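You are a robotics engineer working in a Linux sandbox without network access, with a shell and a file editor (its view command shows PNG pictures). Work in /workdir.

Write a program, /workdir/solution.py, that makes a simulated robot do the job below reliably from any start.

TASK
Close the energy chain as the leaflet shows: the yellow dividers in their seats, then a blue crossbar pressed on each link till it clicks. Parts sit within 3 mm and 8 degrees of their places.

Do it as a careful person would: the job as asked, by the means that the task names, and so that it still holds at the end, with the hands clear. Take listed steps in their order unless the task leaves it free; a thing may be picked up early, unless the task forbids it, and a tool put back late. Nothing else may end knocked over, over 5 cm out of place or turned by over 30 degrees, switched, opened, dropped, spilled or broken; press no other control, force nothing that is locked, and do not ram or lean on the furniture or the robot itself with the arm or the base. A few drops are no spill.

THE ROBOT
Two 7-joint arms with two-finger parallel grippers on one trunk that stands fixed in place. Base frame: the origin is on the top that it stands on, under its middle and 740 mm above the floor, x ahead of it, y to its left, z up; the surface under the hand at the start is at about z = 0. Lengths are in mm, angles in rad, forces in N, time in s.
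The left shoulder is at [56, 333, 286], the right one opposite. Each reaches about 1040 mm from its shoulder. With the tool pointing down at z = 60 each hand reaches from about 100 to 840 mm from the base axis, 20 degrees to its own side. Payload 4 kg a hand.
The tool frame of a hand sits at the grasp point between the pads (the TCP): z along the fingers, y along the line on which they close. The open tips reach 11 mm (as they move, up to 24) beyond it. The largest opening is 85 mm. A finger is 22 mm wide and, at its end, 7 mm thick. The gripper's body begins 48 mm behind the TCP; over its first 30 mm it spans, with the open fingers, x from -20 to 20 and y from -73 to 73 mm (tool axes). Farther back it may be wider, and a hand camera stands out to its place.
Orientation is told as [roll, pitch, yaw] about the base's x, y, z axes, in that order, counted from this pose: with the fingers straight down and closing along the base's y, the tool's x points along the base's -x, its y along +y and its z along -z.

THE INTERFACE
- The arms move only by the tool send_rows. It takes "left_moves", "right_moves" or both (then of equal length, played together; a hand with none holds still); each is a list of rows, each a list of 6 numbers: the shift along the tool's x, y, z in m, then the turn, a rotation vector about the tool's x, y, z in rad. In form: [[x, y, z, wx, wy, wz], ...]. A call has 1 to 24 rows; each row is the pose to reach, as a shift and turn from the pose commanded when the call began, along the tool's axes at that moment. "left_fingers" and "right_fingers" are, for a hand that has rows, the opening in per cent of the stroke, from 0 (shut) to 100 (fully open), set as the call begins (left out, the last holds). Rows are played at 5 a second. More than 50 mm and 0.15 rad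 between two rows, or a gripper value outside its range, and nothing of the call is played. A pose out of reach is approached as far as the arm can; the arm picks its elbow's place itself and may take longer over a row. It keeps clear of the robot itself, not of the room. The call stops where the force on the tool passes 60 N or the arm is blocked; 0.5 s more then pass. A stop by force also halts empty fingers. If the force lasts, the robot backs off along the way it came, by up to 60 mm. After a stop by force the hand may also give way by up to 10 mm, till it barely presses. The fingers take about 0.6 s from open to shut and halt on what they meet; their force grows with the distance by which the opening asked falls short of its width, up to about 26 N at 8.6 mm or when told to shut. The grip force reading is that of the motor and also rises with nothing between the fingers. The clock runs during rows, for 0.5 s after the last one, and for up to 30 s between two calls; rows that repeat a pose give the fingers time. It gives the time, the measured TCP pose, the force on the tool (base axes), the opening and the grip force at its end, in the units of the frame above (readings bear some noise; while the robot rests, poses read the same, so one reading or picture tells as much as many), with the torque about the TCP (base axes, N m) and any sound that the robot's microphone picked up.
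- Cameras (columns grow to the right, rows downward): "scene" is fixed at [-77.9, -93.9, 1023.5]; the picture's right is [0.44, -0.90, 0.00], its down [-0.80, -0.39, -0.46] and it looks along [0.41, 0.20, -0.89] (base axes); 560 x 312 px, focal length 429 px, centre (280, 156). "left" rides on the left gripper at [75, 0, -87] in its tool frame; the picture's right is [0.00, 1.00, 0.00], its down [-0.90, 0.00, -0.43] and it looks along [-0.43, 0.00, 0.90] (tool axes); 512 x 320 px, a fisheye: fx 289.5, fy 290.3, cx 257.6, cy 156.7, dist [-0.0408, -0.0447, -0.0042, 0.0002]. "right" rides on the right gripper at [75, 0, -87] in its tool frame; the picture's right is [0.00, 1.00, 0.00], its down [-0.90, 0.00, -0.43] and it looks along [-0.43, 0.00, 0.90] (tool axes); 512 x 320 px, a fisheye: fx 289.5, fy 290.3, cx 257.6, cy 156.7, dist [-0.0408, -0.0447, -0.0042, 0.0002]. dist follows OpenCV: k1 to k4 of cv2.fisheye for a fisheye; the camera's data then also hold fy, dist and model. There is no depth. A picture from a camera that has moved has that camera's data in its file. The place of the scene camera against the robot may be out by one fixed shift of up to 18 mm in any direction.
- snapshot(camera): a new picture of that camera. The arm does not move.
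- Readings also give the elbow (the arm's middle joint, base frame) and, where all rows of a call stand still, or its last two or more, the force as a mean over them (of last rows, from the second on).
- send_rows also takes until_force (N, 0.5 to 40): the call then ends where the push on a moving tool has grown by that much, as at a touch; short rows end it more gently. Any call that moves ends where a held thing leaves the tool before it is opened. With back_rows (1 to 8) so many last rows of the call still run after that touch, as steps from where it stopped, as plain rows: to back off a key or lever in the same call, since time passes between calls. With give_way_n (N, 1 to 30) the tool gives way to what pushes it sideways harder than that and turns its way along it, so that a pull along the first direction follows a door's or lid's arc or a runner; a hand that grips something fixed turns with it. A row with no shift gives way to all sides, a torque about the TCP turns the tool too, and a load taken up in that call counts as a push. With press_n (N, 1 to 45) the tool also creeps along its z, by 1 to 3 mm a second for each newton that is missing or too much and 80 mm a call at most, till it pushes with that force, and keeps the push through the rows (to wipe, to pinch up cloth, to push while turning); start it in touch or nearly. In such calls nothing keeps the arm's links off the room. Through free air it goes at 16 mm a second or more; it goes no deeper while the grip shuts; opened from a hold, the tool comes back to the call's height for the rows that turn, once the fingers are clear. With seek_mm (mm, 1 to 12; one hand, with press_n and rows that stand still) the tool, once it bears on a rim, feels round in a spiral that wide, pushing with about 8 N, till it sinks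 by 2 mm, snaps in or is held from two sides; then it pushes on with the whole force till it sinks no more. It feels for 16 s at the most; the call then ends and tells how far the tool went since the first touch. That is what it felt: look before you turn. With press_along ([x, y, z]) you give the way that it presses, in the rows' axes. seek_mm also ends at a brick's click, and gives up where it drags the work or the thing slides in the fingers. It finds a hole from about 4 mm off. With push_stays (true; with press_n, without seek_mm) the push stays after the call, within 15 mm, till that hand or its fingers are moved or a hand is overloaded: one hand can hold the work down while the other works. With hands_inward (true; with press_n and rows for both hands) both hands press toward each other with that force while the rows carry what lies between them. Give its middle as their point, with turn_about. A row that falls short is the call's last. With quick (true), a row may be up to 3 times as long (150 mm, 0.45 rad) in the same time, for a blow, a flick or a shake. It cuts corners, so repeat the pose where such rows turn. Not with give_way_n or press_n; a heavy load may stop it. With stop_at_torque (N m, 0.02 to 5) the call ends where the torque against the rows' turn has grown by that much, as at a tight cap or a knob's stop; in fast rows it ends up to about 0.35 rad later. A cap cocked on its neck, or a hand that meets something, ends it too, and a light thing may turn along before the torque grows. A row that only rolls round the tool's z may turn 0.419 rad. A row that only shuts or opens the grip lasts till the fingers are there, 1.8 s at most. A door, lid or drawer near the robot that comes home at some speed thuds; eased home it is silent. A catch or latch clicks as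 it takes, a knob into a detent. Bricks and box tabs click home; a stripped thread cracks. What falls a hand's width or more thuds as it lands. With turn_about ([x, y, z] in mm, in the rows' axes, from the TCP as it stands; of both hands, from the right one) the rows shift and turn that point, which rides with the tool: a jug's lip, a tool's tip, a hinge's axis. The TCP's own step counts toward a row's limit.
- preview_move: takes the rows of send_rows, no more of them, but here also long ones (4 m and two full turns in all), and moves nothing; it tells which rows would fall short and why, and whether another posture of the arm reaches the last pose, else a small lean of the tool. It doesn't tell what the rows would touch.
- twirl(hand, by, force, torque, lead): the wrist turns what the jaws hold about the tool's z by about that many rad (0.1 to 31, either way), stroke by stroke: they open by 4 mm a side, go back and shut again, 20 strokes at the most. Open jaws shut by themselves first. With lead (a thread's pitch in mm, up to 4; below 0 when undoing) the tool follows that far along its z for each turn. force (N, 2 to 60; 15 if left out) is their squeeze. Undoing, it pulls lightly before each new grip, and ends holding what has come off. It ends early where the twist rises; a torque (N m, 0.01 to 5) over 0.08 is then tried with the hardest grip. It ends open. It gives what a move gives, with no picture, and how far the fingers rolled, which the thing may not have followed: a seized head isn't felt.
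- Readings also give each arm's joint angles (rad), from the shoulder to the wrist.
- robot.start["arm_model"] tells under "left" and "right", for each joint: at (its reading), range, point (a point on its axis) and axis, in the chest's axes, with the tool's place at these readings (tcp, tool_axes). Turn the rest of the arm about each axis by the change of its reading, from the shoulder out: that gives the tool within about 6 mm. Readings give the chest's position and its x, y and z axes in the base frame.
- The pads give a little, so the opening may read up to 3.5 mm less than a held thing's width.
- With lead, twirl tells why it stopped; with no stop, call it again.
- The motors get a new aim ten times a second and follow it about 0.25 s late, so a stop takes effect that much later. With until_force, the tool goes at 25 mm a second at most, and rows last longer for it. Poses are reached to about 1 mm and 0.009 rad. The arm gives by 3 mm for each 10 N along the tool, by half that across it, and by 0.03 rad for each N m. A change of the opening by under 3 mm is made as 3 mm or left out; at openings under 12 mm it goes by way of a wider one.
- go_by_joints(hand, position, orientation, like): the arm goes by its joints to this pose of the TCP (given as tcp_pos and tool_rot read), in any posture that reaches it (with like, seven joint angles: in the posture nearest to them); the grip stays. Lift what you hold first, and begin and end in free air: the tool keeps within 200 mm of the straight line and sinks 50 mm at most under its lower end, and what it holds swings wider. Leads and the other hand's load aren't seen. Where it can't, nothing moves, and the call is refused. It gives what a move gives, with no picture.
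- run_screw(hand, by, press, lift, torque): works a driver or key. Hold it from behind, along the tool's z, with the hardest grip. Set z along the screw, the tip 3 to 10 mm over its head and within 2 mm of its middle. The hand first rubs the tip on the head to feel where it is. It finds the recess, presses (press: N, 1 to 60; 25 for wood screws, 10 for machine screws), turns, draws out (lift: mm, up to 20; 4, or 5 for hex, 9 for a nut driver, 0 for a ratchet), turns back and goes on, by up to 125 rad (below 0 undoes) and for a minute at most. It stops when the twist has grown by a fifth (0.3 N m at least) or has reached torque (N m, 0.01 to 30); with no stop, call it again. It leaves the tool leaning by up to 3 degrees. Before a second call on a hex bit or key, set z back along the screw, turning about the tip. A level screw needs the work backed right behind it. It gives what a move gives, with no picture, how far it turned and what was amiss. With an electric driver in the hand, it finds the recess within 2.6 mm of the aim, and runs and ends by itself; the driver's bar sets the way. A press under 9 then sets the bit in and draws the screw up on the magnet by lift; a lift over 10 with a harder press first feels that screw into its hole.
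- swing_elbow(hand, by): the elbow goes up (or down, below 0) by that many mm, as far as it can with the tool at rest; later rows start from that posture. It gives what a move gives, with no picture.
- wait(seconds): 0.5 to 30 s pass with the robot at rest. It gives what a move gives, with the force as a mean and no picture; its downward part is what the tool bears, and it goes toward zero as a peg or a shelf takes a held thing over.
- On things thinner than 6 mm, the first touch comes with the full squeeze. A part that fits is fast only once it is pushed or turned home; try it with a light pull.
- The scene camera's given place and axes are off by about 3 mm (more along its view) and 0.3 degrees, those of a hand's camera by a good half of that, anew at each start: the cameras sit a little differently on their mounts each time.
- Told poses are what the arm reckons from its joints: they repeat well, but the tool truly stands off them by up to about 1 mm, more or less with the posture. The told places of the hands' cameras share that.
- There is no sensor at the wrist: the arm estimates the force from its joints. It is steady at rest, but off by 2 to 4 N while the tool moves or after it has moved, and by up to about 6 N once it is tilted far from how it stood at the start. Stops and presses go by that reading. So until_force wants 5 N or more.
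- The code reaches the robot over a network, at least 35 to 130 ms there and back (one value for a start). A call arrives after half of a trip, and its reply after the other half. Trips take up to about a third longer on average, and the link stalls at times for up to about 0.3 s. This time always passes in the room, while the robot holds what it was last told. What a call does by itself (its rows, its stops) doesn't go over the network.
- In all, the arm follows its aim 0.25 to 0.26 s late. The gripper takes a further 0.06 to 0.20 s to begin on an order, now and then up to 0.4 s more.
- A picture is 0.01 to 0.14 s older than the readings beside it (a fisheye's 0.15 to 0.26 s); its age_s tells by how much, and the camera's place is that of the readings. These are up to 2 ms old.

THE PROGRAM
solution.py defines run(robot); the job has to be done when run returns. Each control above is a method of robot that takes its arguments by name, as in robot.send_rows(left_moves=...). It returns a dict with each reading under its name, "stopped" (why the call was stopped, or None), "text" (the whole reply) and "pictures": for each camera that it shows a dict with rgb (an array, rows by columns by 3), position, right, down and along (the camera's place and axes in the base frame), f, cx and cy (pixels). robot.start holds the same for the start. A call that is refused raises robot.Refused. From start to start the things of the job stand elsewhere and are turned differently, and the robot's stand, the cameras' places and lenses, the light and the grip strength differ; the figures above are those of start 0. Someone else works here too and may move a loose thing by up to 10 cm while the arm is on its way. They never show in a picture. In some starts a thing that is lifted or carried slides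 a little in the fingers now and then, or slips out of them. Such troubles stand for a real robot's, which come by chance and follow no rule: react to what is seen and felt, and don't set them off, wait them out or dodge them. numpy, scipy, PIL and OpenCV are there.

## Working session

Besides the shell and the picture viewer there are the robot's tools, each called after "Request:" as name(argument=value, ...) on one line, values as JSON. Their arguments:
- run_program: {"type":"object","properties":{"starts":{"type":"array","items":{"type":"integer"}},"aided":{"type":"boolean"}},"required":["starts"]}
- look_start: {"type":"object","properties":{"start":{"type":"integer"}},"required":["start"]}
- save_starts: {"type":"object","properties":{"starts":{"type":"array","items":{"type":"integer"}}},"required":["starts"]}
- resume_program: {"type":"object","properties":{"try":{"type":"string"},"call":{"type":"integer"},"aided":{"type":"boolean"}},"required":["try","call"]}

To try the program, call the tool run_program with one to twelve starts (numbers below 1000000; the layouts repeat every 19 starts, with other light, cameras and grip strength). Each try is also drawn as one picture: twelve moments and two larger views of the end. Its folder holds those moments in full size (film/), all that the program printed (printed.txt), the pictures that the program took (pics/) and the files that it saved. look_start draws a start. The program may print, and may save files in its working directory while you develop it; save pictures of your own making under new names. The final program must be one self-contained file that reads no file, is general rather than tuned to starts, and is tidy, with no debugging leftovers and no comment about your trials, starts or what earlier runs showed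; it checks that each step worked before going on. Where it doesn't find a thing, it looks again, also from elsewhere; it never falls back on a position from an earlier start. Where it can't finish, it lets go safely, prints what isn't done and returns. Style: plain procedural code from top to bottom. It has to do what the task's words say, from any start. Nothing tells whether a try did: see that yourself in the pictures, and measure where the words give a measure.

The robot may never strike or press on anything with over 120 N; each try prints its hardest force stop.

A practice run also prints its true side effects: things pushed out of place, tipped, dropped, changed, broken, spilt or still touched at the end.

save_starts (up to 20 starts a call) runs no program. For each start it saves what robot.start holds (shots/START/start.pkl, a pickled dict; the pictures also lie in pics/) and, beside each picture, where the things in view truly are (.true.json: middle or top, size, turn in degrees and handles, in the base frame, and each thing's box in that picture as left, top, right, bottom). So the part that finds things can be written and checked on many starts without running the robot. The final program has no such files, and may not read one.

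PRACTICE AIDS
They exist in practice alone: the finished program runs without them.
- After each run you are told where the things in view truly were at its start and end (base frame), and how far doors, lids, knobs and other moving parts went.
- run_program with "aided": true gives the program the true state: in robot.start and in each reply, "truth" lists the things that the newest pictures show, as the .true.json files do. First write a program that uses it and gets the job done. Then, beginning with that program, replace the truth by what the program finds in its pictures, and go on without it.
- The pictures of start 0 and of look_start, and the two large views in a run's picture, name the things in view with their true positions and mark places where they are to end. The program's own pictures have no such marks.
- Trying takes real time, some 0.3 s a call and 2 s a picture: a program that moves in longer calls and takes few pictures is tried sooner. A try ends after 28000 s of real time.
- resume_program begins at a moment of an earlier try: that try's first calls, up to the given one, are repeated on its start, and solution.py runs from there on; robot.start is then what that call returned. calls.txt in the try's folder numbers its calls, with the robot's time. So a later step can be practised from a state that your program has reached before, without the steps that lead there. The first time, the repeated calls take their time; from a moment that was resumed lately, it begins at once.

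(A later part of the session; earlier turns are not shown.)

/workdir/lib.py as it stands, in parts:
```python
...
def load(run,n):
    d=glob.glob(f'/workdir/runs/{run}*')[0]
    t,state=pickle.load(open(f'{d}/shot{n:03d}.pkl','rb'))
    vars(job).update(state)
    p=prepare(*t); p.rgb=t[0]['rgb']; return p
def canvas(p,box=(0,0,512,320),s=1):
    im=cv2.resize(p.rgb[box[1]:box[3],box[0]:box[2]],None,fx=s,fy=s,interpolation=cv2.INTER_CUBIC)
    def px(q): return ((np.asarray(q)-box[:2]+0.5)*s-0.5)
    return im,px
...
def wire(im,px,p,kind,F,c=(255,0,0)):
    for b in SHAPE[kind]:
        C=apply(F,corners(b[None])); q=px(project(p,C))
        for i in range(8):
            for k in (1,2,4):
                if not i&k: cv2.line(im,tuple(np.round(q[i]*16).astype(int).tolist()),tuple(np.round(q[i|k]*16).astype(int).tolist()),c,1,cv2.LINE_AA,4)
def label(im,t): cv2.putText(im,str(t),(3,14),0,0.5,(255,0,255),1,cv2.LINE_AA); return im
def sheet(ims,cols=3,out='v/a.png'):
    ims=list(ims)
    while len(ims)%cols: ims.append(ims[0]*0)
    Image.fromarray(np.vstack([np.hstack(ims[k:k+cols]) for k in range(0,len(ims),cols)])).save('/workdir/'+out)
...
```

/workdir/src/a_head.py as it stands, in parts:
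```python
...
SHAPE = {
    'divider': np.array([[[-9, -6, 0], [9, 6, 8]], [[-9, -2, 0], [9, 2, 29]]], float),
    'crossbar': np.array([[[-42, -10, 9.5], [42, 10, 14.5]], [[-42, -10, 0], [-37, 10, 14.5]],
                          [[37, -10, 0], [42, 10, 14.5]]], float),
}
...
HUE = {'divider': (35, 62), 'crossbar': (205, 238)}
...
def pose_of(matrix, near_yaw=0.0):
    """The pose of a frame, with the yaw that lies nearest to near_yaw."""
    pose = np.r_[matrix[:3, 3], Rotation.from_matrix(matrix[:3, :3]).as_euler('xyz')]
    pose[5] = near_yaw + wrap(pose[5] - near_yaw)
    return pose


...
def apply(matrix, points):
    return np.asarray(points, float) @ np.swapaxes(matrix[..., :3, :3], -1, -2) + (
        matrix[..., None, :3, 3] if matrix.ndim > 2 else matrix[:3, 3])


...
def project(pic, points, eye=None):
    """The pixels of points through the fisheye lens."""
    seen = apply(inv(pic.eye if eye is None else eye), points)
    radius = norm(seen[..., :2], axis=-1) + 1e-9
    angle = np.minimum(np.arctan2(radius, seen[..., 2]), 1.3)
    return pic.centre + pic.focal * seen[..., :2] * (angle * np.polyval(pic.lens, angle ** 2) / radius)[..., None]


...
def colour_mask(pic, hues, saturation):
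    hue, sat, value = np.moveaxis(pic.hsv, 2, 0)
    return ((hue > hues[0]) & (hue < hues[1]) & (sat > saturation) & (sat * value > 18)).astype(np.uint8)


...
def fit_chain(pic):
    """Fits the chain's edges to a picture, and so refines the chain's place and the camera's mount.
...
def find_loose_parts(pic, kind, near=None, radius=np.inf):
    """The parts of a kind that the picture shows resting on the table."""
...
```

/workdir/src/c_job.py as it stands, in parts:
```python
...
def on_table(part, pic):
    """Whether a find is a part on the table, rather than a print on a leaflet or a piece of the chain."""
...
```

```bash
cd /workdir && cat src/b_move.py src/c_job.py src/d_run.py src/dbg.py
```

```text
# ---------------------------------------------------------------- moving the hands

def azimuth(hand, point):
    """The direction of a point from an arm's base, counted on from the way that it faces."""
    way = np.asarray(point)[..., :2] - SHOULDER[hand][:2]
    return np.arctan2(way[..., 1], way[..., 0])


def wrist_of(poses):
    return apply(frame(poses), [[0, 0, WRIST]])[..., 0, :]


def easy_yaw(hand, pose):
    """The yaw at which the wrist's last joint stands in the middle of its range."""
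    return azimuth(hand, wrist_of(pose)) + SIDE[hand] * 2.75


def hand_pose(hand):
    """The measured pose; its yaw counts whole turns as the wrist's last joint does."""
    pose = np.r_[job.now[hand + '_tcp_pos'], job.now[hand + '_tool_rot']].astype(float)
    by_joint = easy_yaw(hand, pose) - SIDE[hand] * job.now[hand + '_joint angles'][6]
    pose[5] = by_joint + wrap(pose[5] - by_joint)
    return pose


def rows_for(hand, poses):
    steps = inv(frame(hand_pose(hand)) @ TOOL_AXES) @ frame(poses) @ TOOL_AXES
    turns = Rotation.from_matrix(steps[:, :3, :3]).as_rotvec()
    for last, this in zip(turns, turns[1:]):
        if norm(this - last) > np.pi:
            this *= 1 - 2 * np.pi / norm(this)
    return np.c_[steps[:, :3, 3] / 1000, turns].tolist()


def send(hand, rows, opening=None, **options):
    if opening is not None:
        options[hand + '_fingers'] = float(np.clip(opening / 0.85, 0, 100))
    job.now = job.robot.send_rows(**{hand + '_moves': rows}, **options)
    return job.now['stopped']


def set_fingers(hand, opening):
    send(hand, [[0.0] * 6] * 3, opening)


def follow(hand, poses, opening=None, **options):
    """Plays a path in calls of twenty rows; tells whether it ran to its end."""
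    for first in range(0, len(poses), 20):
        rows = rows_for(hand, poses[first:first + 20])
        if send(hand, rows + rows[-1:] * (first + 20 >= len(poses)), opening, **options):
            return False
    return True


def line(start, end, step=30.0):
    count = int(max(norm(end[:3] - start[:3]) / step, np.abs(end[3:] - start[3:]).sum() / 0.12)) + 1
    return np.linspace(start, end, count + 1)[1:]


def move(hand, pose, step=30.0, opening=None, **options):
    return follow(hand, line(hand_pose(hand), np.asarray(pose, float), step), opening, **options)


def arc(hand, start, end):
    """A path on which the wrist swings round the arm's base, so that it stays within its reach."""
    ends = wrist_of(np.array([start, end]))
    share = np.linspace(0, 1, 200)
    angle = np.interp(share, (0, 1), azimuth(hand, ends))
    radius = np.interp(share, (0, 1), norm(ends[:, :2] - SHOULDER[hand][:2], axis=1))
    poses = start + share[:, None] * (end - start)
    poses[:, :2] += SHOULDER[hand][:2] + radius[:, None] * np.c_[np.cos(angle), np.sin(angle)] - wrist_of(poses)[:, :2]
    steps = np.diff(poses, axis=0)
    length = np.cumsum(np.maximum(norm(steps[:, :3], axis=1) / 40, np.abs(steps[:, 3:]).sum(1) / 0.13))
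    if length[-1] < 0.02:
        return poses[-1:]
    stops = np.linspace(0, length[-1], int(length[-1]) + 2)[1:]
    return np.column_stack([np.interp(stops, np.r_[0, length], column) for column in poses.T])


def raised(pose, height):
    return np.asarray(pose, float) + (0, 0, height, 0, 0, 0)


def hand_balls(opening):
    """Balls (x, y, z, radius) that cover the hand and the wrist."""
    half = opening / 2
    balls = [(0, 0, 80, 40), (0, 0, 125, 40), (42, 0, 100, 24), (-82, 0, 98, 23),
             (0, 0, 170, 40), (0, 0, 220, 40), (0, 0, 270, 46), (0, 0, WRIST, 50)]
    for side in (-1, 1):
        balls += [(x, side * (half + 3), -20, 5) for x in (-7, 0, 7)]
        balls += [(x, side * (half + 7), z, 8) for x in (-5, 5) for z in (-12, 0)]
        balls += [(0, side * (half + 14), 22, 20), (0, side * (half / 2 + 32), 45, 21), (0, side * 52, 70, 21),
                  (-60, side * 30, 157, 27)]
    return np.array(balls, float)


def rod_distance(points, start, end, radius):
    along = np.subtract(end, start)
    share = np.clip((points - start) @ along / (along @ along), 0, 1)
    return norm(points - start - share[..., None] * along, axis=-1) - radius


def room(hand, poses, opening=30.0):
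    """How far the hand stays, at each pose, from the robot's body, the leaflets and the ends of its reach."""
    poses = np.atleast_2d(poses)
    balls = np.r_[hand_balls(opening), job.load]
    points = apply(frame(poses), balls[:, :3])
    other = HANDS[1 - HANDS.index(hand)]
    gaps = [rod_distance(points, (0, 0, -50), (0, 0, 20), 48), rod_distance(points, (-10, 0, 100), (-200, 0, 800), 24),
            box_distance(points, [[(-100, -26, 60), (72, 26, 100)]]),
            rod_distance(points, SHOULDER[other], wrist_of(np.array(PARKED[other])) + (0, 0, 300), 50)]
    for shoulder in SHOULDER.values():
        gaps += [rod_distance(points, shoulder * (1, 1, 0), shoulder, 48), norm(points - shoulder, axis=-1) - 68]
    gaps = [gap - 8 for gap in gaps]
    for leaflet in job.leaflets:
        card = box_distance(apply(inv(leaflet @ turn(pitch=0.54)), points), [[(0, -212, 0), (300, 212, 305)]])
        behind = apply(inv(leaflet), points)
        gaps.append(np.maximum(card, np.maximum(behind[..., 0] - 200, behind[..., 2] - 268)) - 8)
    reach = norm(wrist_of(poses) - SHOULDER[hand], axis=1)
    spin = 2.9 - np.abs(poses[:, 5] - easy_yaw(hand, poses))
    return np.min([(np.min(gaps, 0) - balls[:, 3]).min(1), reach - 248, 722 - reach, 60 * spin], 0)


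def routes(hand, start, end, lowest):
    """Paths that go up from start, across and down to end, the roomiest of the low ones first."""
    paths = []
    for height in (lowest, 170, 250, 330):
        up, over = (raised(pose, max(height - pose[2], 0)) for pose in (start, end))
        inward = (up + over) / 2
        inward[0] = chain_frame()[0, 3]
        for across in ([arc(hand, up, over)], [line(up, over, 40)], [arc(hand, up, inward), arc(hand, inward, over)]):
            path = np.vstack([line(start, up)[:None if up[2] > start[2] + 0.5 else 0], *across,
                              line(over, end)[:None if over[2] > end[2] + 0.5 else 0]])
            least = min(room(hand, path).min(), 15)
            paths.append((len(path) - 3 * least, least, path))
    enough = min(room(hand, np.array([start, end])).min() - 4, 0)
    return [path for _, least, path in sorted(paths, key=lambda entry: entry[0]) if least >= enough]


def reachable(hand, path):
    picks = np.unique(np.linspace(0, len(path) - 1, 24).round().astype(int))
    return 'fall short' not in job.robot.preview_move(**{hand + '_moves': rows_for(hand, path[picks])})['text']


def travel(hand, pose, opening=None, lowest=110.0, then=()):
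    """Takes a hand to a pose above the table, if the robot can go there and on to the poses in then."""
    for path in routes(hand, hand_pose(hand), np.asarray(pose, float), lowest)[:3]:
        if reachable(hand, np.vstack([path, *then])):
            return follow(hand, path, opening)
    return False


def use(hand):
    """Gives the table to one hand: the other one goes out of its way."""
    other = HANDS[1 - HANDS.index(hand)]
    if norm(hand_pose(other)[:3] - PARKED[other][:3]) > 20:
        travel(other, PARKED[other], lowest=170)
    job.hand = hand


# ---------------------------------------------------------------- knowing the table

def view_pose(point, height, yaw, lean=0.44):
    """The pose in which the camera stands at a height over a point; the usual lean makes it look down."""
    pose = np.array([0, 0, 0, 0, lean, yaw], float)
    pose[:3] = np.array([point[0], point[1], height]) - apply(frame(pose), CAMERA)
    return pose


def middle_of(part):
    return apply(part.frame, corners(SHAPE[part.kind]).mean(0))


def on_table(part, pic):
    """Whether a find is a part on the table, rather than a print on a leaflet or a piece of the chain."""
    spot, eye = middle_of(part), pic.eye[:3, 3]
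    covers = [(chain_frame(), [[(-50, -190, -20), (50, 190, 35)]])]
    covers += [(leaflet @ turn(pitch=0.54), [[(0, -215, -20), (600, 215, 310)]]) for leaflet in job.leaflets]
    if any(hidden(apply(inv(cover), spot[None]), apply(inv(cover), eye), box)[0] for cover, box in covers):
        return False
    nearby = spot[0] > -30 and norm(spot[:2]) > 52 and abs(apply(inv(chain_frame()), spot)[1]) < 470
    return nearby and part.misfit < 0.9 and part.overlap > 0.45


def note_parts(pic):
    """Adds what a picture shows to the list of loose parts; of two views of a part the better one stays."""
    finds = [part for kind in SHAPE for part in find_loose_parts(pic, kind) if on_table(part, pic)]
    for part in finds:
        part.doubt = part.distance / 300 + part.misfit - 2 * part.overlap + (not part.whole)
        same = [old for old in job.parts if old.kind == part.kind and norm(middle_of(old) - middle_of(part)) < 19]
        forget(*same)
        job.parts.append(min(same + [part], key=lambda find: find.doubt))
    return finds


def forget(*parts):
    job.parts = [old for old in job.parts if not any(old is part for part in parts)]


def survey():
    """Pictures of the whole table from above."""
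    pics = []
    for hand, stations in (('left', (380, 550, 720)), ('right', (-230, -70, 90, 250))):
        use(hand)
        for y in stations:
            if travel(hand, view_pose((320, y), 400, SIDE[hand] * np.pi / 2), 85, lowest=280):
                pics.append(take_picture(hand))
    return pics


def look_at_chain(hand):
    """Looks at the chain from three sides, which also tells how the hand's camera is mounted."""
    use(hand)
    for turned, height in ((1.5, 180), (0, 220), (-1.5, 180)):
        for y in (0, 70, -70, 140, -140):
            point = apply(chain_frame(), (0, y, 0))
            pose = view_pose(point, height, easy_yaw(hand, np.r_[point, 0, 0, 0]) + turned, 0.3)
            if room(hand, pose, 85)[0] > 10 and travel(hand, pose, 85, lowest=90):
                fit_chain(take_picture(hand))
                break
    job.calibrated.add(hand)


# ---------------------------------------------------------------- choosing grips

def grip_frame(kind, lean):
    """The hand's frame in the frame of the part that it holds."""
    return shift(z=GRIP_Z[kind] + 6 * abs(np.sin(lean))) @ turn(pitch=lean) @ shift(z=TIP)


def pose_for(hand, hand_frame):
    return pose_of(hand_frame, easy_yaw(hand, pose_of(hand_frame)))


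def clutter(poses, opening, but=None):
    """How far the hand stays, at each pose, from the chain and from the loose parts."""
    balls = hand_balls(opening)
    points = apply(frame(poses), balls[:, :3])
    gaps = [box_distance(apply(inv(chain_frame()), points), CHAIN_BOXES)]
    gaps += [box_distance(apply(inv(part.frame), points), SHAPE[part.kind]) for part in job.parts if part is not but]
    return (np.min(gaps, 0) - balls[:, 3]).min(1)


def stances(hand, kind, place, grips, opening, but=None):
    """The poses and their costs for holding a part at a place, for each grip and both ways round."""
    poses = np.array([pose_for(hand, place @ turn(yaw=flip) @ grip) for grip in grips for flip in (0, np.pi)])
    space = np.minimum(room(hand, poses, opening), room(hand, raised(poses, HOVER), opening))
    crowd = clutter(poses, opening, but)
    costs = (np.maximum(15 - space, 0) + 3 * np.maximum(4 - crowd, 0) + 20 * np.abs(poses[:, 4])
             + 3 * (poses[:, 4] < -0.05) + 2 * np.abs(poses[:, 5] - easy_yaw(hand, poses)))
    costs[(space < 0) | (crowd < -3)] = np.inf
    for other, pose in job.out_of_reach:
        costs[(other == hand) & (np.abs(poses - pose) < (8, 8, 8, 0.1, 0.1, 0.2)).all(1)] = np.inf
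    return poses.reshape(-1, 2, 6), costs.reshape(-1, 2)


def grip_costs(kind, place, opening, but=None):
    """The cost of holding a part at a place, by hand and lean."""
    grips = [grip_frame(kind, lean) for lean in LEANS]
    return np.array([stances(hand, kind, place, grips, opening, but)[1].min(1) for hand in HANDS])


def choose_part(kind, seats):
    """The part for the first of these seats, chosen so that the rest can reach their seats too."""
    parts = [part for part in job.parts if part.kind == kind]
    taking = np.array([grip_costs(kind, part.frame, OPEN[kind], part) for part in parts])
    giving = np.array([grip_costs(kind, chain_frame() @ seat, LET_GO[kind]) for seat in seats])
    direct = (giving[:, None] + taking).min((2, 3))
    costs = np.minimum(direct, np.minimum(taking.min((1, 2)), 300) + 150)
    costs += [200 * strangeness(part) for part in parts]
    costs[0] += [norm(middle_of(part) - hand_pose(job.hand)[:3]) / 200 - 1000 for part in parts]
    return parts[linear_sum_assignment(costs)[1][0]]


def strangeness(part):
    """Grows the more a find looks like something else, or lies among the things of other jobs."""
    outside = max(abs(apply(inv(chain_frame()), middle_of(part))[1]) - 330, 0) / 50
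    return outside + max(part.doubt - 0.5, 0)


def free_spot(part, target):
    """A place beside the chain to which one grip can bring a part, and from which another can take it on."""
    kind = part.kind
    taking, giving = grip_costs(kind, part.frame, OPEN[kind], part), grip_costs(kind, target, LET_GO[kind])
    spots = []
    for x, y, yaw in itertools.product((125, -125), (-140, -70, 0, 70, 140), (0, np.pi / 2)):
        spot = chain_frame() @ frame([x, y, 0, 0, 0, yaw])
        outline = apply(spot, corners(SHAPE[kind]) + (0, 0, 5))
        gaps = [box_distance(apply(inv(other.frame), np.r_[outline, [spot[:3, 3]]]), SHAPE[other.kind]).min()
                for other in job.parts if other is not part]
        if min(gaps, default=99) > 25:
            there = grip_costs(kind, spot, OPEN[kind], part)
            spots.append((min((taking + there).min(), 500) + min((there + giving).min(), 400), spot))
    return min(spots, key=lambda entry: entry[0])[1] if spots else None


# ---------------------------------------------------------------- handling the parts

def holding(hand, kind):
    return abs(job.now[hand + '_gripper_width'] - THICKNESS[kind]) < 2.5


def go_over(hand, pose, opening=None, lowest=110.0):
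    """Brings the hand above a pose to which it can then go down."""
    over = raised(pose, HOVER)
    if norm(over[:2] - hand_pose(hand)[:2]) < 15 and np.abs(over - hand_pose(hand))[3:].sum() < 0.5:
        return move(hand, over, opening=opening)
    if travel(hand, over, opening, lowest, then=[line(over, pose)]):
        return True
    if not job.now['stopped']:
        job.out_of_reach.append((hand, pose))
    return False


def take(part, hand, grip):
    """Looks at a part from close by, grips it and lifts it. Gives its frame in the hand, or None."""
    kind = part.kind
    for _ in range(3):
        poses, costs = stances(hand, kind, part.frame, [grip], OPEN[kind], part)
        costs += 2 * np.abs(poses[..., 5] - hand_pose(hand)[5])
        if np.isinf(costs.min()) or not go_over(hand, poses[0, costs.argmin()], OPEN[kind]):
            return None
        forget(part)
        pic = take_picture(hand)
        finds = [find for find in note_parts(pic) if find.kind == kind and norm(middle_of(find) - middle_of(part)) < 19]
        log('close look', kind, [(f.rest, pose_of(f.frame), round(f.misfit, 2), round(f.overlap, 2), f.whole) for f in finds])
        forget(*[old for old in job.parts if old.kind == kind and norm(middle_of(old) - middle_of(part)) < 19])
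        if not finds or finds[0].overlap < 0.72:
            return None
        part = finds[0]
        job.parts.append(part)
        now = hand_pose(hand)
        pose = min((pose_of(part.frame @ turn(yaw=flip) @ grip, now[5]) for flip in (0, np.pi)),
                   key=lambda pose: abs(pose[5] - now[5]))
        if part.rest != 'standing':
            return None
        if norm(pose[:2] - now[:2]) < 5 and abs(pose[5] - now[5]) < 0.25:
            break
    else:
        return None
    move(hand, raised(pose, 22))
    move(hand, pose, 8, until_force=8)
    if norm(hand_pose(hand)[:3] - pose[:3]) > 2.5:
        move(hand, raised(pose, HOVER))
        job.out_of_reach.append((hand, pose))
        return None
    set_fingers(hand, 0)
    if not holding(hand, kind):
        set_fingers(hand, OPEN[kind])
        move(hand, raised(pose, HOVER))
        return None
    held = pose_of(inv(frame(hand_pose(hand))) @ part.frame)
    if abs(held[5]) > np.pi / 2:
        held = pose_of(frame(held) @ turn(yaw=np.pi))
    forget(part)
    move(hand, raised(pose, HOVER))
    return frame(held * (1, 0, 1, 0, 1, 0))


def see_in_hand(pic, kind, held, boxes, spread=(1, 0.3, 1, 0, 0.02, 0)):
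    """The part's frame in the hand as the picture shows it, and the misfit; None if it isn't there."""
    expected = pic.hand_frame @ held
    blobs = find_blobs(pic, kind)
    if not blobs:
        return None, 9
    outline = np.vstack([blob.outline for blob in blobs])
    outline = outline[np.abs(outline_gap(boxes, expected[None], pic, outline)[0]) < 12]
    if len(outline) < 15:
        return None, 9
    found, misfit = fit_outline(boxes, pic, outline, pic.hand_frame, pose_of(held), spread)
    return inv(pic.hand_frame) @ found, misfit


def lower(hand, kind, held, target, gap):
    """Carries a held part over a place (told in the chain's frame), looks, and lowers it till it stands."""
    poses, costs = stances(hand, kind, chain_frame() @ target, [inv(held)], LET_GO[kind])
    for flip in np.argsort(costs[0]):
        if np.isfinite(costs[0, flip]) and holding(hand, kind) and go_over(hand, poses[0, flip]):
            break
    else:
        return False
    target = target @ turn(yaw=flip * np.pi)
    for attempt in range(3):
        move(hand, raised(pose_for(hand, chain_frame() @ target @ inv(held)), gap), 15)
        if not holding(hand, kind):
            return False
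        pic = take_picture(hand)
        chain = fit_chain(pic)
        seen, misfit = see_in_hand(pic, kind, held, SHAPE[kind])
        log('in hand', kind, pose_of(held), None if seen is None else pose_of(seen) - pose_of(held), misfit, 'chain', None if chain is None else apply(chain @ target, (0, 0, 0)), getattr(pic, 'agreement', None))
        if seen is not None and misfit < 0.6:
            held = seen
        pose = pose_for(hand, (chain_frame() if chain is None else chain) @ target @ inv(held))
        move(hand, raised(pose, gap - 4), 15)
        move(hand, raised(pose, -3), 3, until_force=8)
        log('short', hand_pose(hand)[2] - pose[2], hand_pose(hand)[:2] - pose[:2])
        if hand_pose(hand)[2] - pose[2] > 2 and holding(hand, kind):
            push(hand, 14, seek_mm=3 + attempt)
            log('SEEK short', hand_pose(hand)[2] - pose[2], hand_pose(hand)[:2] - pose[:2])
        if hand_pose(hand)[2] - pose[2] < 2.5:
            return holding(hand, kind)
    return False


def push(hand, force, **options):
    """Presses straight down with that force."""
    down = (frame(hand_pose(hand)) @ TOOL_AXES)[2, :3] * -1
    send(hand, [[0.0] * 6] * 6, press_n=force, press_along=down.tolist(), **options)


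def let_go(hand, kind):
    set_fingers(hand, LET_GO[kind])
    move(hand, raised(hand_pose(hand), HOVER), 15)
    job.load = np.zeros((0, 4))


def bring(part, target):
    """Takes a part to a place. Tells whether it was set down there."""
    kind = part.kind
    costs = grip_costs(kind, part.frame, OPEN[kind], part) + grip_costs(kind, chain_frame() @ target, LET_GO[kind])
    costs[HANDS.index(job.hand)] -= 10
    choice, lean = np.unravel_index(costs.argmin(), costs.shape)
    hand = HANDS[choice]
    log('bring', kind, pose_of(part.frame), hand, LEANS[lean], costs.min())
    if np.isinf(costs.min()):
        return False
    if hand not in job.calibrated:
        look_at_chain(hand)
    use(hand)
    held = take(part, hand, grip_frame(kind, LEANS[lean]))
    if held is None:
        return False
    job.load = np.c_[apply(held, corners(SHAPE[kind])), np.full(8 * len(SHAPE[kind]), 2)]
    done = lower(hand, kind, held, target, GAP[kind])
    if not done and holding(hand, kind):
        log('putting back')
        lower(hand, kind, held, inv(chain_frame()) @ part.frame, GAP[kind])
    if not holding(hand, kind):
        log('LOST', kind, hand_pose(hand))
    let_go(hand, kind)
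    if not done:
        note_parts(take_picture(hand))
    return done


def press_home(hand, seat):
    """Presses on a crossbar with the shut fingertips till it clicks."""
    pose = hand_pose(hand)
    top = apply(chain_frame() @ seat, (0, 0, 14.5))
    pose[:3] += top - apply(frame(pose), (-11 * np.sign(round(-pose[4], 1)), 0, -TIP))
    move(hand, raised(pose, 6), opening=0)
    for force in (30, 40):
        push(hand, force)
        if 'snap' in job.now['text']:
            break
    clicked = 'snap' in job.now['text']
    move(hand, raised(pose, HOVER))
    return clicked


def sits(pic, kind, seat):
    """Whether the picture shows a part in a seat."""
    chain = fit_chain(pic)
    place = (chain_frame() if chain is None else chain) @ seat
    seen, misfit = see_in_hand(pic, kind, inv(pic.hand_frame) @ place, SEATED[kind], (3, 3, 0, 0, 0, 0))
    log('sits', kind, None if seen is None else pose_of(inv(place) @ pic.hand_frame @ seen), misfit)
    return seen is not None


def fill(kind, seats):
    """Brings a part to the first of these seats."""
    target = seats[0]
    for _ in range(6):
        if not any(part.kind == kind for part in job.parts):
            log('NEW SURVEY')
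            for pic in survey():
                note_parts(pic)
        if not any(part.kind == kind for part in job.parts):
            return False
        part = choose_part(kind, seats)
        if part.rest != 'standing':
            log('NOT STANDING', part.rest, pose_of(part.frame))
        costs = grip_costs(kind, part.frame, OPEN[kind], part) + grip_costs(kind, chain_frame() @ target, LET_GO[kind])
        if np.isinf(costs.min()):
            spot = free_spot(part, chain_frame() @ target)
            log('RELAY', None if spot is None else pose_of(spot))
            if spot is not None and bring(part, inv(chain_frame()) @ spot):
                note_parts(take_picture(job.hand))
        elif bring(part, target):
            sits(take_picture(job.hand), kind, seats[0])
            if kind == 'crossbar':
                log('clicked', press_home(job.hand, seats[0]))
            return True
    return False


def run(robot):
    job.robot, job.now, job.hand = robot, robot.start, 'right'
    job.load = np.zeros((0, 4))
    believe((320, 0, 0, 0))
    job.leaflets, job.parts, job.out_of_reach, job.calibrated = [], [], [], set()

    pics = survey()
    if not find_chain(pics):
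        print('Not done: the chain was not found.')
        return
    job.leaflets = find_leaflets(pics)
    for pic in pics:
        pic.eye = eye_of(pic)
        note_parts(pic)
    log('chain', job.beliefs, [pose_of(l)[[0, 1, 5]] for l in job.leaflets])
    for p in job.parts:
        log(p.kind, p.rest, pose_of(p.frame)[[0, 1, 5]], p.misfit, p.overlap, p.doubt, strangeness(p))

    for kind, seats in SEATS.items():
        for number in range(6):
            if not fill(kind, [frame(seat) for seat in seats[number:]]):
                print(f'Not done: {kind} {number + 1} and all that follows it.')
                return
    move(job.hand, raised(hand_pose(job.hand), 80))
    print('Done')


# ---- development wrapper
import pickle as _pickle, time as _time
import warnings; warnings.simplefilter("ignore")
np.set_printoptions(suppress=True, precision=2, linewidth=200)
_log = open('log.txt', 'w', buffering=1)
def log(*a):
    print(*[round(float(x), 2) if isinstance(x, (float, np.floating)) else x for x in a], file=_log)
_shots = []
_prepare = prepare
def prepare(shot, hand, hand_frame, opening):
    _pickle.dump(((shot, hand, hand_frame, opening), {k: v for k, v in vars(job).items() if k not in ('robot', 'now')}), open('shot%03d.pkl' % len(_shots), 'wb'))
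    log('   [shot %d]' % len(_shots), hand, 'call', _Spy.calls)
    _shots.append(0)
    return _prepare(shot, hand, hand_frame, opening)
class _Spy:
    calls = 0
    def __init__(self, robot):
        self._r, self.start, self.Refused = robot, robot.start, robot.Refused
    def __getattr__(self, name):
        def call(**k):
            r = getattr(self._r, name)(**k)
            _Spy.calls += 1
            h = 'left' if 'left_moves' in k or k.get('hand') == 'left' else 'right'
            if name == 'preview_move':
                if 'fall short' in r['text']:
                    log('   preview', h, r['text'][:400])
            elif name != 'snapshot':
                t = r['text']
                snd = [l.split('; the commanded')[0].replace('the force on the tool changed by as much as was asked','touch') for l in t.split('\n') if not l.startswith(('left', 'right', 'chest', 't:'))]
                log('   #%d %s %s t=%.1f n=%d' % (_Spy.calls, name[:4], h[0], r['t'], len(k.get(h + '_moves', []))), {a[-7:]: b if not isinstance(b, float) else round(b) for a, b in k.items() if 'moves' not in a and 'along' not in a} or '',
                    np.array(r[h + '_tcp_pos']), np.round(r[h + '_tool_rot'], 3).tolist(), 'F', np.array(r[h + '_wrist_force']), 'w', r[h + '_gripper_width'], r[h + '_grip_force'], 'STOP' if r['stopped'] else '', snd or '')
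            return r
        return call
_run = run
def run(robot):
    _run(_Spy(robot))
```

```bash
cd /workdir && cat lib.py lay.py stats.py mk.sh; ls runs; grep -v '^   #' runs/010_start3/log.txt | cut -c1-260 | head -150
```

```text
import pickle,sys,time,glob,os
for f in ('a_head','b_move','c_job'): exec(open(f'/workdir/src/{f}.py').read())
from PIL import Image
import warnings; warnings.simplefilter('ignore')
np.set_printoptions(suppress=True,precision=2,linewidth=200)
def load(run,n):
    d=glob.glob(f'/workdir/runs/{run}*')[0]
    t,state=pickle.load(open(f'{d}/shot{n:03d}.pkl','rb'))
    vars(job).update(state)
    p=prepare(*t); p.rgb=t[0]['rgb']; return p
def canvas(p,box=(0,0,512,320),s=1):
    im=cv2.resize(p.rgb[box[1]:box[3],box[0]:box[2]],None,fx=s,fy=s,interpolation=cv2.INTER_CUBIC)
    def px(q): return ((np.asarray(q)-box[:2]+0.5)*s-0.5)
    return im,px
def dots(im,q,c=(255,0,255),r=1):
    for u in q:
        if np.isfinite(u).all() and np.abs(u).max()<5000: cv2.circle(im,tuple(np.round(u*16).astype(int).tolist()),int(r*16),c,-1,cv2.LINE_AA,4)
def wire(im,px,p,kind,F,c=(255,0,0)):
    for b in SHAPE[kind]:
        C=apply(F,corners(b[None])); q=px(project(p,C))
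        for i in range(8):
            for k in (1,2,4):
                if not i&k: cv2.line(im,tuple(np.round(q[i]*16).astype(int).tolist()),tuple(np.round(q[i|k]*16).astype(int).tolist()),c,1,cv2.LINE_AA,4)
def label(im,t): cv2.putText(im,str(t),(3,14),0,0.5,(255,0,255),1,cv2.LINE_AA); return im
def sheet(ims,cols=3,out='v/a.png'):
    ims=list(ims)
    while len(ims)%cols: ims.append(ims[0]*0)
    Image.fromarray(np.vstack([np.hstack(ims[k:k+cols]) for k in range(0,len(ims),cols)])).save('/workdir/'+out)
if __name__=='__main__':
    sheet([label(canvas(load(sys.argv[1],int(n)))[0],n) for n in sys.argv[2:]])
from geo import *
import json
def truth(i):
    th={}
    for c in ['scene','left','right']:
        for t in json.load(open(f'shots/{i}/pics/000_{c}.true.json'))['things']:
            th[(t['name'],tuple(t['centre']))]=t
    return list(th.values())
if __name__=='__main__':
  out=[]
  for i in range(19):
    p=pickle.load(open(f'shots/{i}/start.pkl','rb'))['pictures']['scene']
    s=0.33
    im=ortho(p,[0,0,5],[0,-1,0],[-1,0,0],(-800,400),(-750,60),s)
    I=Image.fromarray(im);d=ImageDraw.Draw(I)
    f=lambda x,y:((800-y)*s,(750-x)*s)
    for y in (330,-330):
        for r in (46,235,730):
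            a=f(60+r,y+r);b=f(60-r,y-r);d.ellipse([a,b],outline=(255,0,0) if y>0 else (0,160,0))
    d.text((2,2),str(i),fill=(255,0,255))
    out.append(np.array(I))
  out.append(out[0]*0)
  Image.fromarray(np.vstack([np.hstack(out[k*4:k*4+4]) for k in range(5)])).save('v/a.png')
import sys,re,glob
import numpy as np
np.set_printoptions(suppress=True,precision=2,linewidth=200)
def nums(s): return [float(x) for x in re.findall(r'-?\d+\.?\d*(?:e-?\d+)?',s.replace('float64',''))]
for d in sorted(glob.glob(f'runs/{sys.argv[1]}_*')):
    L=open(d+'/log.txt').read().split('\n')
    print(d)
    for kind in ('divider','crossbar'):
        cl=[nums(l)[6:8] for l in L if l.startswith('close look '+kind) and len(nums(l))>7]
        if cl: print('  close',kind,'mis max',np.max(cl,0)[0],'ov min',np.min(cl,0)[1])
        ih=[l for l in L if l.startswith('in hand '+kind)]
        print('  inhand',kind,' '.join('None' if '] None 9' in l else '(%.1f %.1f %.1f %.2f|%.2f)'%tuple(np.array(nums(l))[[6,7,8,10,12]]) for l in ih))
        ih=[l for l in L if l.startswith('sits '+kind)]
        print('  sits',kind,' '.join('None' if 'None' in l else '(%.1f %.1f|%.2f)'%tuple(np.array(nums(l))[[0,1,6]]) for l in ih))
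    print('  short',' '.join('%.1f'%nums(l)[0] for l in L if l.startswith(('short','SEEK'))))
cd /workdir; cat src/a_head.py src/b_move.py src/c_job.py src/d_run.py src/dbg.py > solution.py; python3 -m pyflakes solution.py 2>/dev/null | head; python3 -c "import ast;ast.parse(open('solution.py').read())"
002_start1
003_start0
004_start0
005_start0
006_start0
006_start11
006_start13
006_start2
006_start4
006_start5
006_start7
006_start8
007_start0
008_start0
009_start0
009_start4
010_start1
010_start2
010_start3
010_start4
010_start5
010_start7
010_start8
010_start9
   [shot 0] left call 6
   [shot 1] left call 9
   [shot 2] left call 12
   [shot 3] right call 17
   [shot 4] right call 20
   [shot 5] right call 23
   [shot 6] right call 26
chain {'right': array([258.84, 107.7 ,  -0.87,   0.  ,  -0.02,  -0.01,  -4.02,  -0.  ,  -0.  ,  -0.  ]), 'left': array([259.65, 103.74,  -0.41,   0.  ,   0.06,   0.25,   0.12,  -0.  ,   0.  ,   0.  ])} [array([483.  , 117.  ,   0.02]), array([375., 831.,   0.]
divider standing [ 385.   -307.83    2.44] 0.75 0.69 0.74 1.95
divider standing [ 243.46 -190.22   -0.48] 0.29 0.53 0.58 0.08
divider standing [ 62.95 -58.72   1.58] 0.19 0.59 0.57 0.07
divider standing [130.24 128.9    0.82] 0.38 0.52 0.93 0.43
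crossbar standing [ 425.72 -174.29    0.29] 0.22 0.84 -0.09 0.0
divider standing [126.96 163.02   0.65] 0.2 0.45 0.91 0.41
divider on edge [778.51 219.76   0.  ] 0.34 0.49 1.41 0.91
crossbar standing [382.47 -84.66   1.65] 0.16 0.86 -0.23 0.0
divider standing [439.43  -5.35   0.52] 0.31 0.62 0.46 0.0
divider on edge [777.43  99.46   0.  ] 0.21 0.54 1.18 0.68
divider standing [416.9  398.75   2.75] 0.16 0.7 0.09 0.0
crossbar standing [394.78  66.11   2.75] 0.09 0.86 -0.28 0.0
crossbar standing [419.09 167.66   2.68] 0.22 0.88 -0.15 0.0
crossbar standing [403.34 268.28   2.52] 0.16 0.89 -0.24 0.0
crossbar standing [286.02 373.24   1.31] 0.17 0.85 -0.22 0.0
bring divider [126.96 163.02  -0.41   0.     0.     0.65] right 0 6.18
   [shot 7] right call 29
   [shot 8] right call 32
   [shot 9] right call 35
   [shot 10] right call 38
close look divider [('standing', array([128.03, 165.8 ,  -0.96,   0.  ,   0.  ,   0.63]), np.float64(0.37), np.float64(0.79), np.True_)]
   [shot 11] right call 46
in hand divider [ -0.85   0.   -41.56   0.     0.     0.  ] [0.52 0.49 0.08 0.   0.   0.  ] 0.1 chain [272.56 242.78  11.33] 0.76
short 0.99 [ 0.42 -0.07]
   [shot 12] right call 51
sits divider [-0.02 -0.19 -0.   -0.    0.    0.  ] 0.46
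bring divider [130.5  122.38  -0.96   0.     0.     0.78] right 0 -0.6
   [shot 13] right call 54
close look divider [('standing', array([132.59, 124.25,  -0.8 ,   0.  ,   0.  ,   0.83]), np.float64(0.48), np.float64(0.78), np.True_)]
   [shot 14] right call 62
in hand divider [  0.39  -0.   -41.6    0.     0.     0.  ] [ 0.12  0.6   0.09  0.   -0.    0.  ] 0.2 chain [247.04 242.88  11.28] 0.89
short 1.01 [-0.33  0.15]
   [shot 15] right call 67
sits divider [-0.36  0.44 -0.    0.    0.    0.  ] 0.41
bring divider [416.9  398.75  -0.41   0.     0.     2.75] left 0 8.44
   [shot 16] left call 73
   [shot 17] left call 76
   [shot 18] left call 79
   [shot 19] left call 83
close look divider [('standing', array([415.87, 398.95,  -0.24,   0.  ,   0.  ,   2.76]), np.float64(0.22), np.float64(0.81), np.True_)]
LOST divider [374.8  240.6  109.4   -0.01  -0.     2.17]
   [shot 20] left call 92
bring divider [401.73 306.24  -0.24   0.     0.     2.32] left 0 0.67
   [shot 21] left call 95
close look divider [('standing', array([401.56, 305.78,  -0.24,   0.  ,   0.  ,  -0.71]), np.float64(0.28), np.float64(0.83), np.True_)]
   [shot 22] left call 103
in hand divider [ -0.35  -0.   -41.44   0.    -0.     0.  ] [-0.12 -0.73  0.64 -0.   -0.    0.  ] 0.09 chain [273.82 131.67  12.08] 0.86
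short 1.22 [ 0.31 -0.45]
   [shot 23] left call 108
sits divider [-0.07 -0.32 -0.    0.    0.    0.  ] 0.42
bring divider [439.43  -5.35  -0.87   0.     0.     0.52] left 0 0.95
   [shot 24] left call 111
close look divider [('standing', array([440.84,  -9.33,  -0.22,   0.  ,   0.  ,   0.57]), np.float64(0.27), np.float64(0.83), np.True_)]
   [shot 25] left call 119
in hand divider [  0.8    0.   -41.02   0.    -0.     0.  ] [-0.44 -0.95  0.3  -0.   -0.    0.  ] 0.29 chain [248.27 131.67  11.9 ] 0.97
short 1.08 [-0.02  0.52]
   [shot 26] left call 124
sits divider [ 0.17  0.12 -0.    0.    0.    0.  ] 0.39
bring divider [ 62.95 -58.72  -0.87   0.     0.     1.58] left 0.15 19.85
   [shot 27] left call 128
close look divider []
bring divider [ 243.46 -190.22   -0.87    0.      0.     -0.48] left 0 -0.09
   [shot 28] left call 131
close look divider [('standing', array([ 246.36, -193.88,   -0.21,    0.  ,    0.  ,    2.6 ]), np.float64(0.23), np.float64(0.84), np.True_)]
   [shot 29] left call 139
in hand divider [ -0.63   0.   -42.41   0.     0.     0.  ] [-1.3  -0.41  0.5  -0.   -0.    0.  ] 0.17 chain [273.5   21.81  12.06] 0.88
short 1.04 [0.19 0.66]
   [shot 30] left call 144
sits divider [ 0.79 -0.29 -0.   -0.    0.    0.  ] 0.54
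bring divider [ 385.   -307.83   -0.87    0.      0.      2.44] left 0.15 5.32
   [shot 31] left call 147
close look divider []
NOT STANDING on edge [777.43  99.46   8.13  -2.44   1.57   0.  ]
RELAY [135.92 104.32  -0.18   0.     0.     1.57]
bring divider [777.43  99.46   8.13  -2.44   1.57   0.  ] right 0 inf
NOT STANDING on edge [777.43  99.46   8.13  -2.44   1.57   0.  ]
RELAY [135.92 104.32  -0.18   0.     0.     1.57]
bring divider [777.43  99.46   8.13  -2.44   1.57   0.  ] right 0 inf
NOT STANDING on edge [777.43  99.46   8.13  -2.44   1.57   0.  ]
RELAY [135.92 104.32  -0.18   0.     0.     1.57]
bring divider [777.43  99.46   8.13  -2.44   1.57   0.  ] right 0 inf
NOT STANDING on edge [777.43  99.46   8.13  -2.44   1.57   0.  ]
RELAY [135.92 104.32  -0.18   0.     0.     1.57]
bring divider [777.43  99.46   8.13  -2.44   1.57   0.  ] right 0 inf
NOT STANDING on edge [777.43  99.46   8.13  -2.44   1.57   0.  ]
RELAY [135.92 104.32  -0.18   0.     0.     1.57]
bring divider [777.43  99.46   8.13  -2.44   1.57   0.  ] right 0 inf
```

View /workdir/start0/pics/000_scene.png

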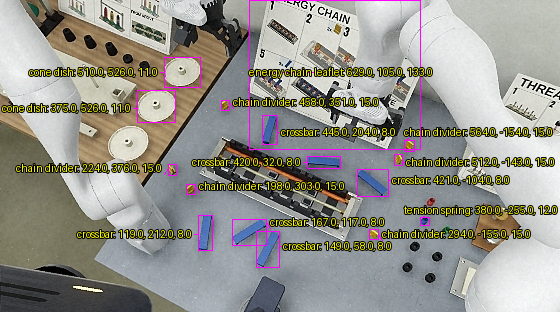

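```bash
cd /workdir && cat > t.py <<'E'
from lib import *
ims=[]
for n in (27,31,20,21):
    p=load('010_start3',n); im,px=canvas(p)
    for k in SHAPE:
        for f in find_loose_parts(p,k):
            print(n,k,f.rest,pose_of(f.frame),round(f.misfit,2),round(f.overlap,2),f.whole,on_table(f,p))
            wire(im,px,p,k,f.frame)
    ims.append(label(im,n))
sheet(ims,2)
E
python3 t.py; cat runs/010_start3/printed.txt | head -30; ls runs/010_start3
```

```text
27 divider standing [ 67.62 -61.88  -0.21   0.     0.     1.76] 0.93 0.44 True False
31 divider standing [ 383.38 -309.65   -0.18    0.      0.      2.51] 1.49 0.74 True False
31 crossbar standing [ 427.25 -179.17   -0.18    0.      0.      0.32] 0.48 0.85 False True
20 divider flat [233.77 247.22   7.16   1.76   0.     1.65] 2.46 0.35 False False
20 divider standing [401.73 306.24  -0.24   0.     0.     2.32] 0.61 0.79 True True
20 crossbar standing [286.75 379.02  -0.24   0.     0.     1.29] 0.22 0.93 False True
20 crossbar standing [403.48 269.1   -0.24   0.     0.     2.52] 0.34 0.94 True True
20 crossbar standing [408.94 170.62  -0.24   0.     0.    -0.46] 0.46 0.77 False True
21 divider standing [401.56 305.78  -0.24   0.     0.    -0.71] 0.28 0.83 True True
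21 crossbar standing [403.56 269.13  -0.24   0.     0.     2.52] 0.18 0.96 True True
Not done: divider 6 and all that follows it.
calls.txt
film
film.png
log.txt
pics
printed.txt
shot000.pkl
shot001.pkl
shot002.pkl
shot003.pkl
shot004.pkl
shot005.pkl
shot006.pkl
shot007.pkl
shot008.pkl
shot009.pkl
shot010.pkl
shot011.pkl
shot012.pkl
shot013.pkl
shot014.pkl
shot015.pkl
shot016.pkl
shot017.pkl
shot018.pkl
shot019.pkl
shot020.pkl
shot021.pkl
shot022.pkl
shot023.pkl
shot024.pkl
shot025.pkl
shot026.pkl
shot027.pkl
shot028.pkl
shot029.pkl
shot030.pkl
shot031.pkl
solution.py
```

View /workdir/v/a.png

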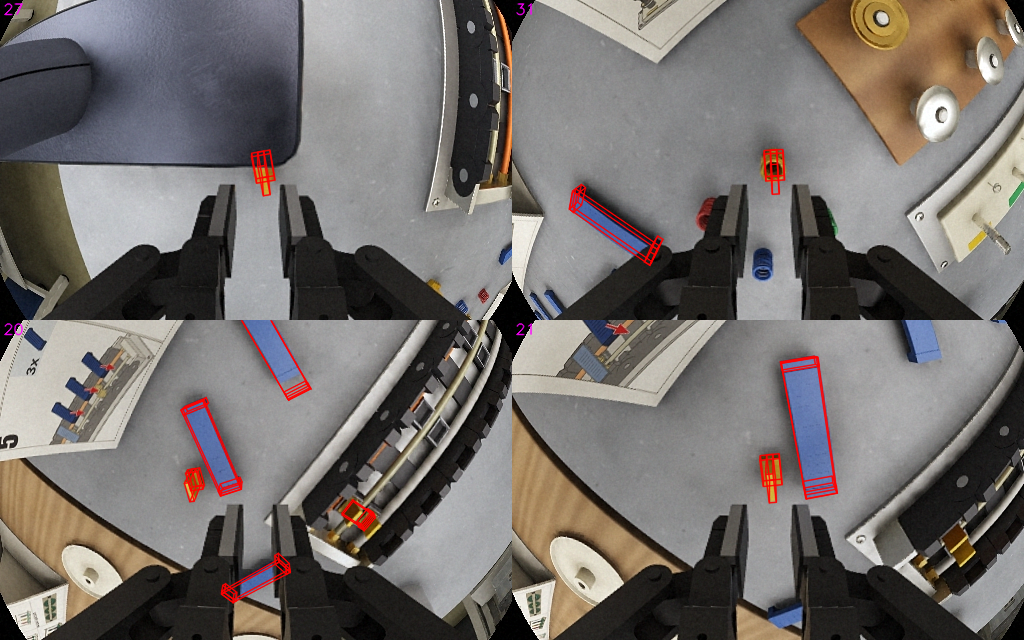

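```bash
cd /workdir && grep -h -B1 'in hand.* None 9' runs/010_start*/log.txt | cut -c1-150; grep -H 'LOST' runs/0{09,10}_start*/log.txt | cut -c1-150; grep -l 'None 9' runs/010*/log.txt; grep preview runs/010_start4/log.txt | cut -c1-330 | head -5
```

```text
   [shot 14] right call 64
in hand divider [ 10.96  -0.   -41.68   0.    -0.59   0.  ] None 9 chain [197.54 291.37  12.22] 1.0
runs/010_start3/log.txt:LOST divider [374.8  240.6  109.4   -0.01  -0.     2.17]
runs/010_start5/log.txt:LOST divider [247.6  204.1  107.4   -0.01   0.14  -1.52]
runs/010_start5/log.txt:LOST divider [ 89.1  233.   109.9    0.    -0.45  -3.59]
runs/010_start9/log.txt:LOST divider [407.6 246.4  86.8  -0.   -0.   -0.7]
runs/010_start8/log.txt
   preview right right hand would fall short: row 18, 19, 20, 21 (row 18: the arm would meet the robot's body; short by 11.0 mm and 0.087 rad; no clear posture reaches the last pose from here; it does with the tool turned by [-0.175, 0.436, 0.227] rad about the base axes)
   preview right right hand would fall short: row 18, 19, 20, 21 (row 18: the arm would meet the robot's body; short by 8.0 mm and 0.07 rad; no clear posture reaches the last pose from here; it does with the tool turned by [-0.175, 0.436, 0.227] rad about the base axes)
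   preview right right hand would fall short: row 19, 20, 21, 22 (row 19: the arm would meet the robot's body; short by 7.0 mm and 0.087 rad; no clear posture reaches the last pose from here; it does with the tool turned by [-0.175, 0.436, 0.227] rad about the base axes)
   preview right right hand would fall short: row 19, 20, 21, 22 (row 19: the arm would meet the robot's body; short by 10.0 mm and 0.07 rad; no clear posture reaches the last pose from here; it does with the tool turned by [-0.087, 0.192, 0.157] rad about the base axes)
   preview right right hand would fall short: row 20, 21, 22, 23 (row 20: the arm would meet the robot's body; short by 5.0 mm and 0.052 rad; no clear posture reaches the last pose from here; it does with the tool turned by [-0.087, 0.192, 0.157] rad about the base axes)
```

```bash
cd /workdir && cat > t.py <<'E'
from lib import *
ims=[]
def ortho(p,C,xr,yr,z,s=4):
    x,y=np.meshgrid(np.arange(*xr,1/s),np.arange(*yr,1/s))
    g=apply(C,np.dstack([x,y,np.full_like(x,z)]).reshape(-1,3)).reshape(x.shape+(3,))
    q=project(p,g).astype(np.float32)
    im=cv2.remap(p.rgb,q[...,0],q[...,1],cv2.INTER_CUBIC)
    m=cv2.remap(colour_mask(p,HUE['divider'],0.5),q[...,0],q[...,1],cv2.INTER_NEAREST)
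    cv2.drawContours(im,cv2.findContours(m,cv2.RETR_LIST,cv2.CHAIN_APPROX_NONE)[0],-1,(255,0,255),1)
    for v in range(-200,221,10):
        if yr[0]<v<yr[1]: cv2.putText(im,str(v),(0,int((v-yr[0])*s)+4),0,0.35,(0,255,0),1)
        if xr[0]<v<xr[1]: cv2.putText(im,str(v),(int((v-xr[0])*s)-8,10),0,0.35,(0,255,0),1)
    return im
for n in (7,8,9,12):
    p=load('010_start3',n); C=fit_chain(p)
    print(apply(inv(C),p.eye[:3,3]))
    ims.append(ortho(p,C,(-50,50),(125,215),22,3))
for n in (7,8,9,30):
    p=load('010_start3',n); C=fit_chain(p)
    ims.append(ortho(p,C,(-50,50),(-215,-125),22,3))
sheet(ims,4)
E
python3 t.py
```

```text
[  1.9    1.94 185.89]
[  1.36  -0.51 226.48]
[  0.01  -0.95 185.64]
[ 14.37 213.08 188.36]
```

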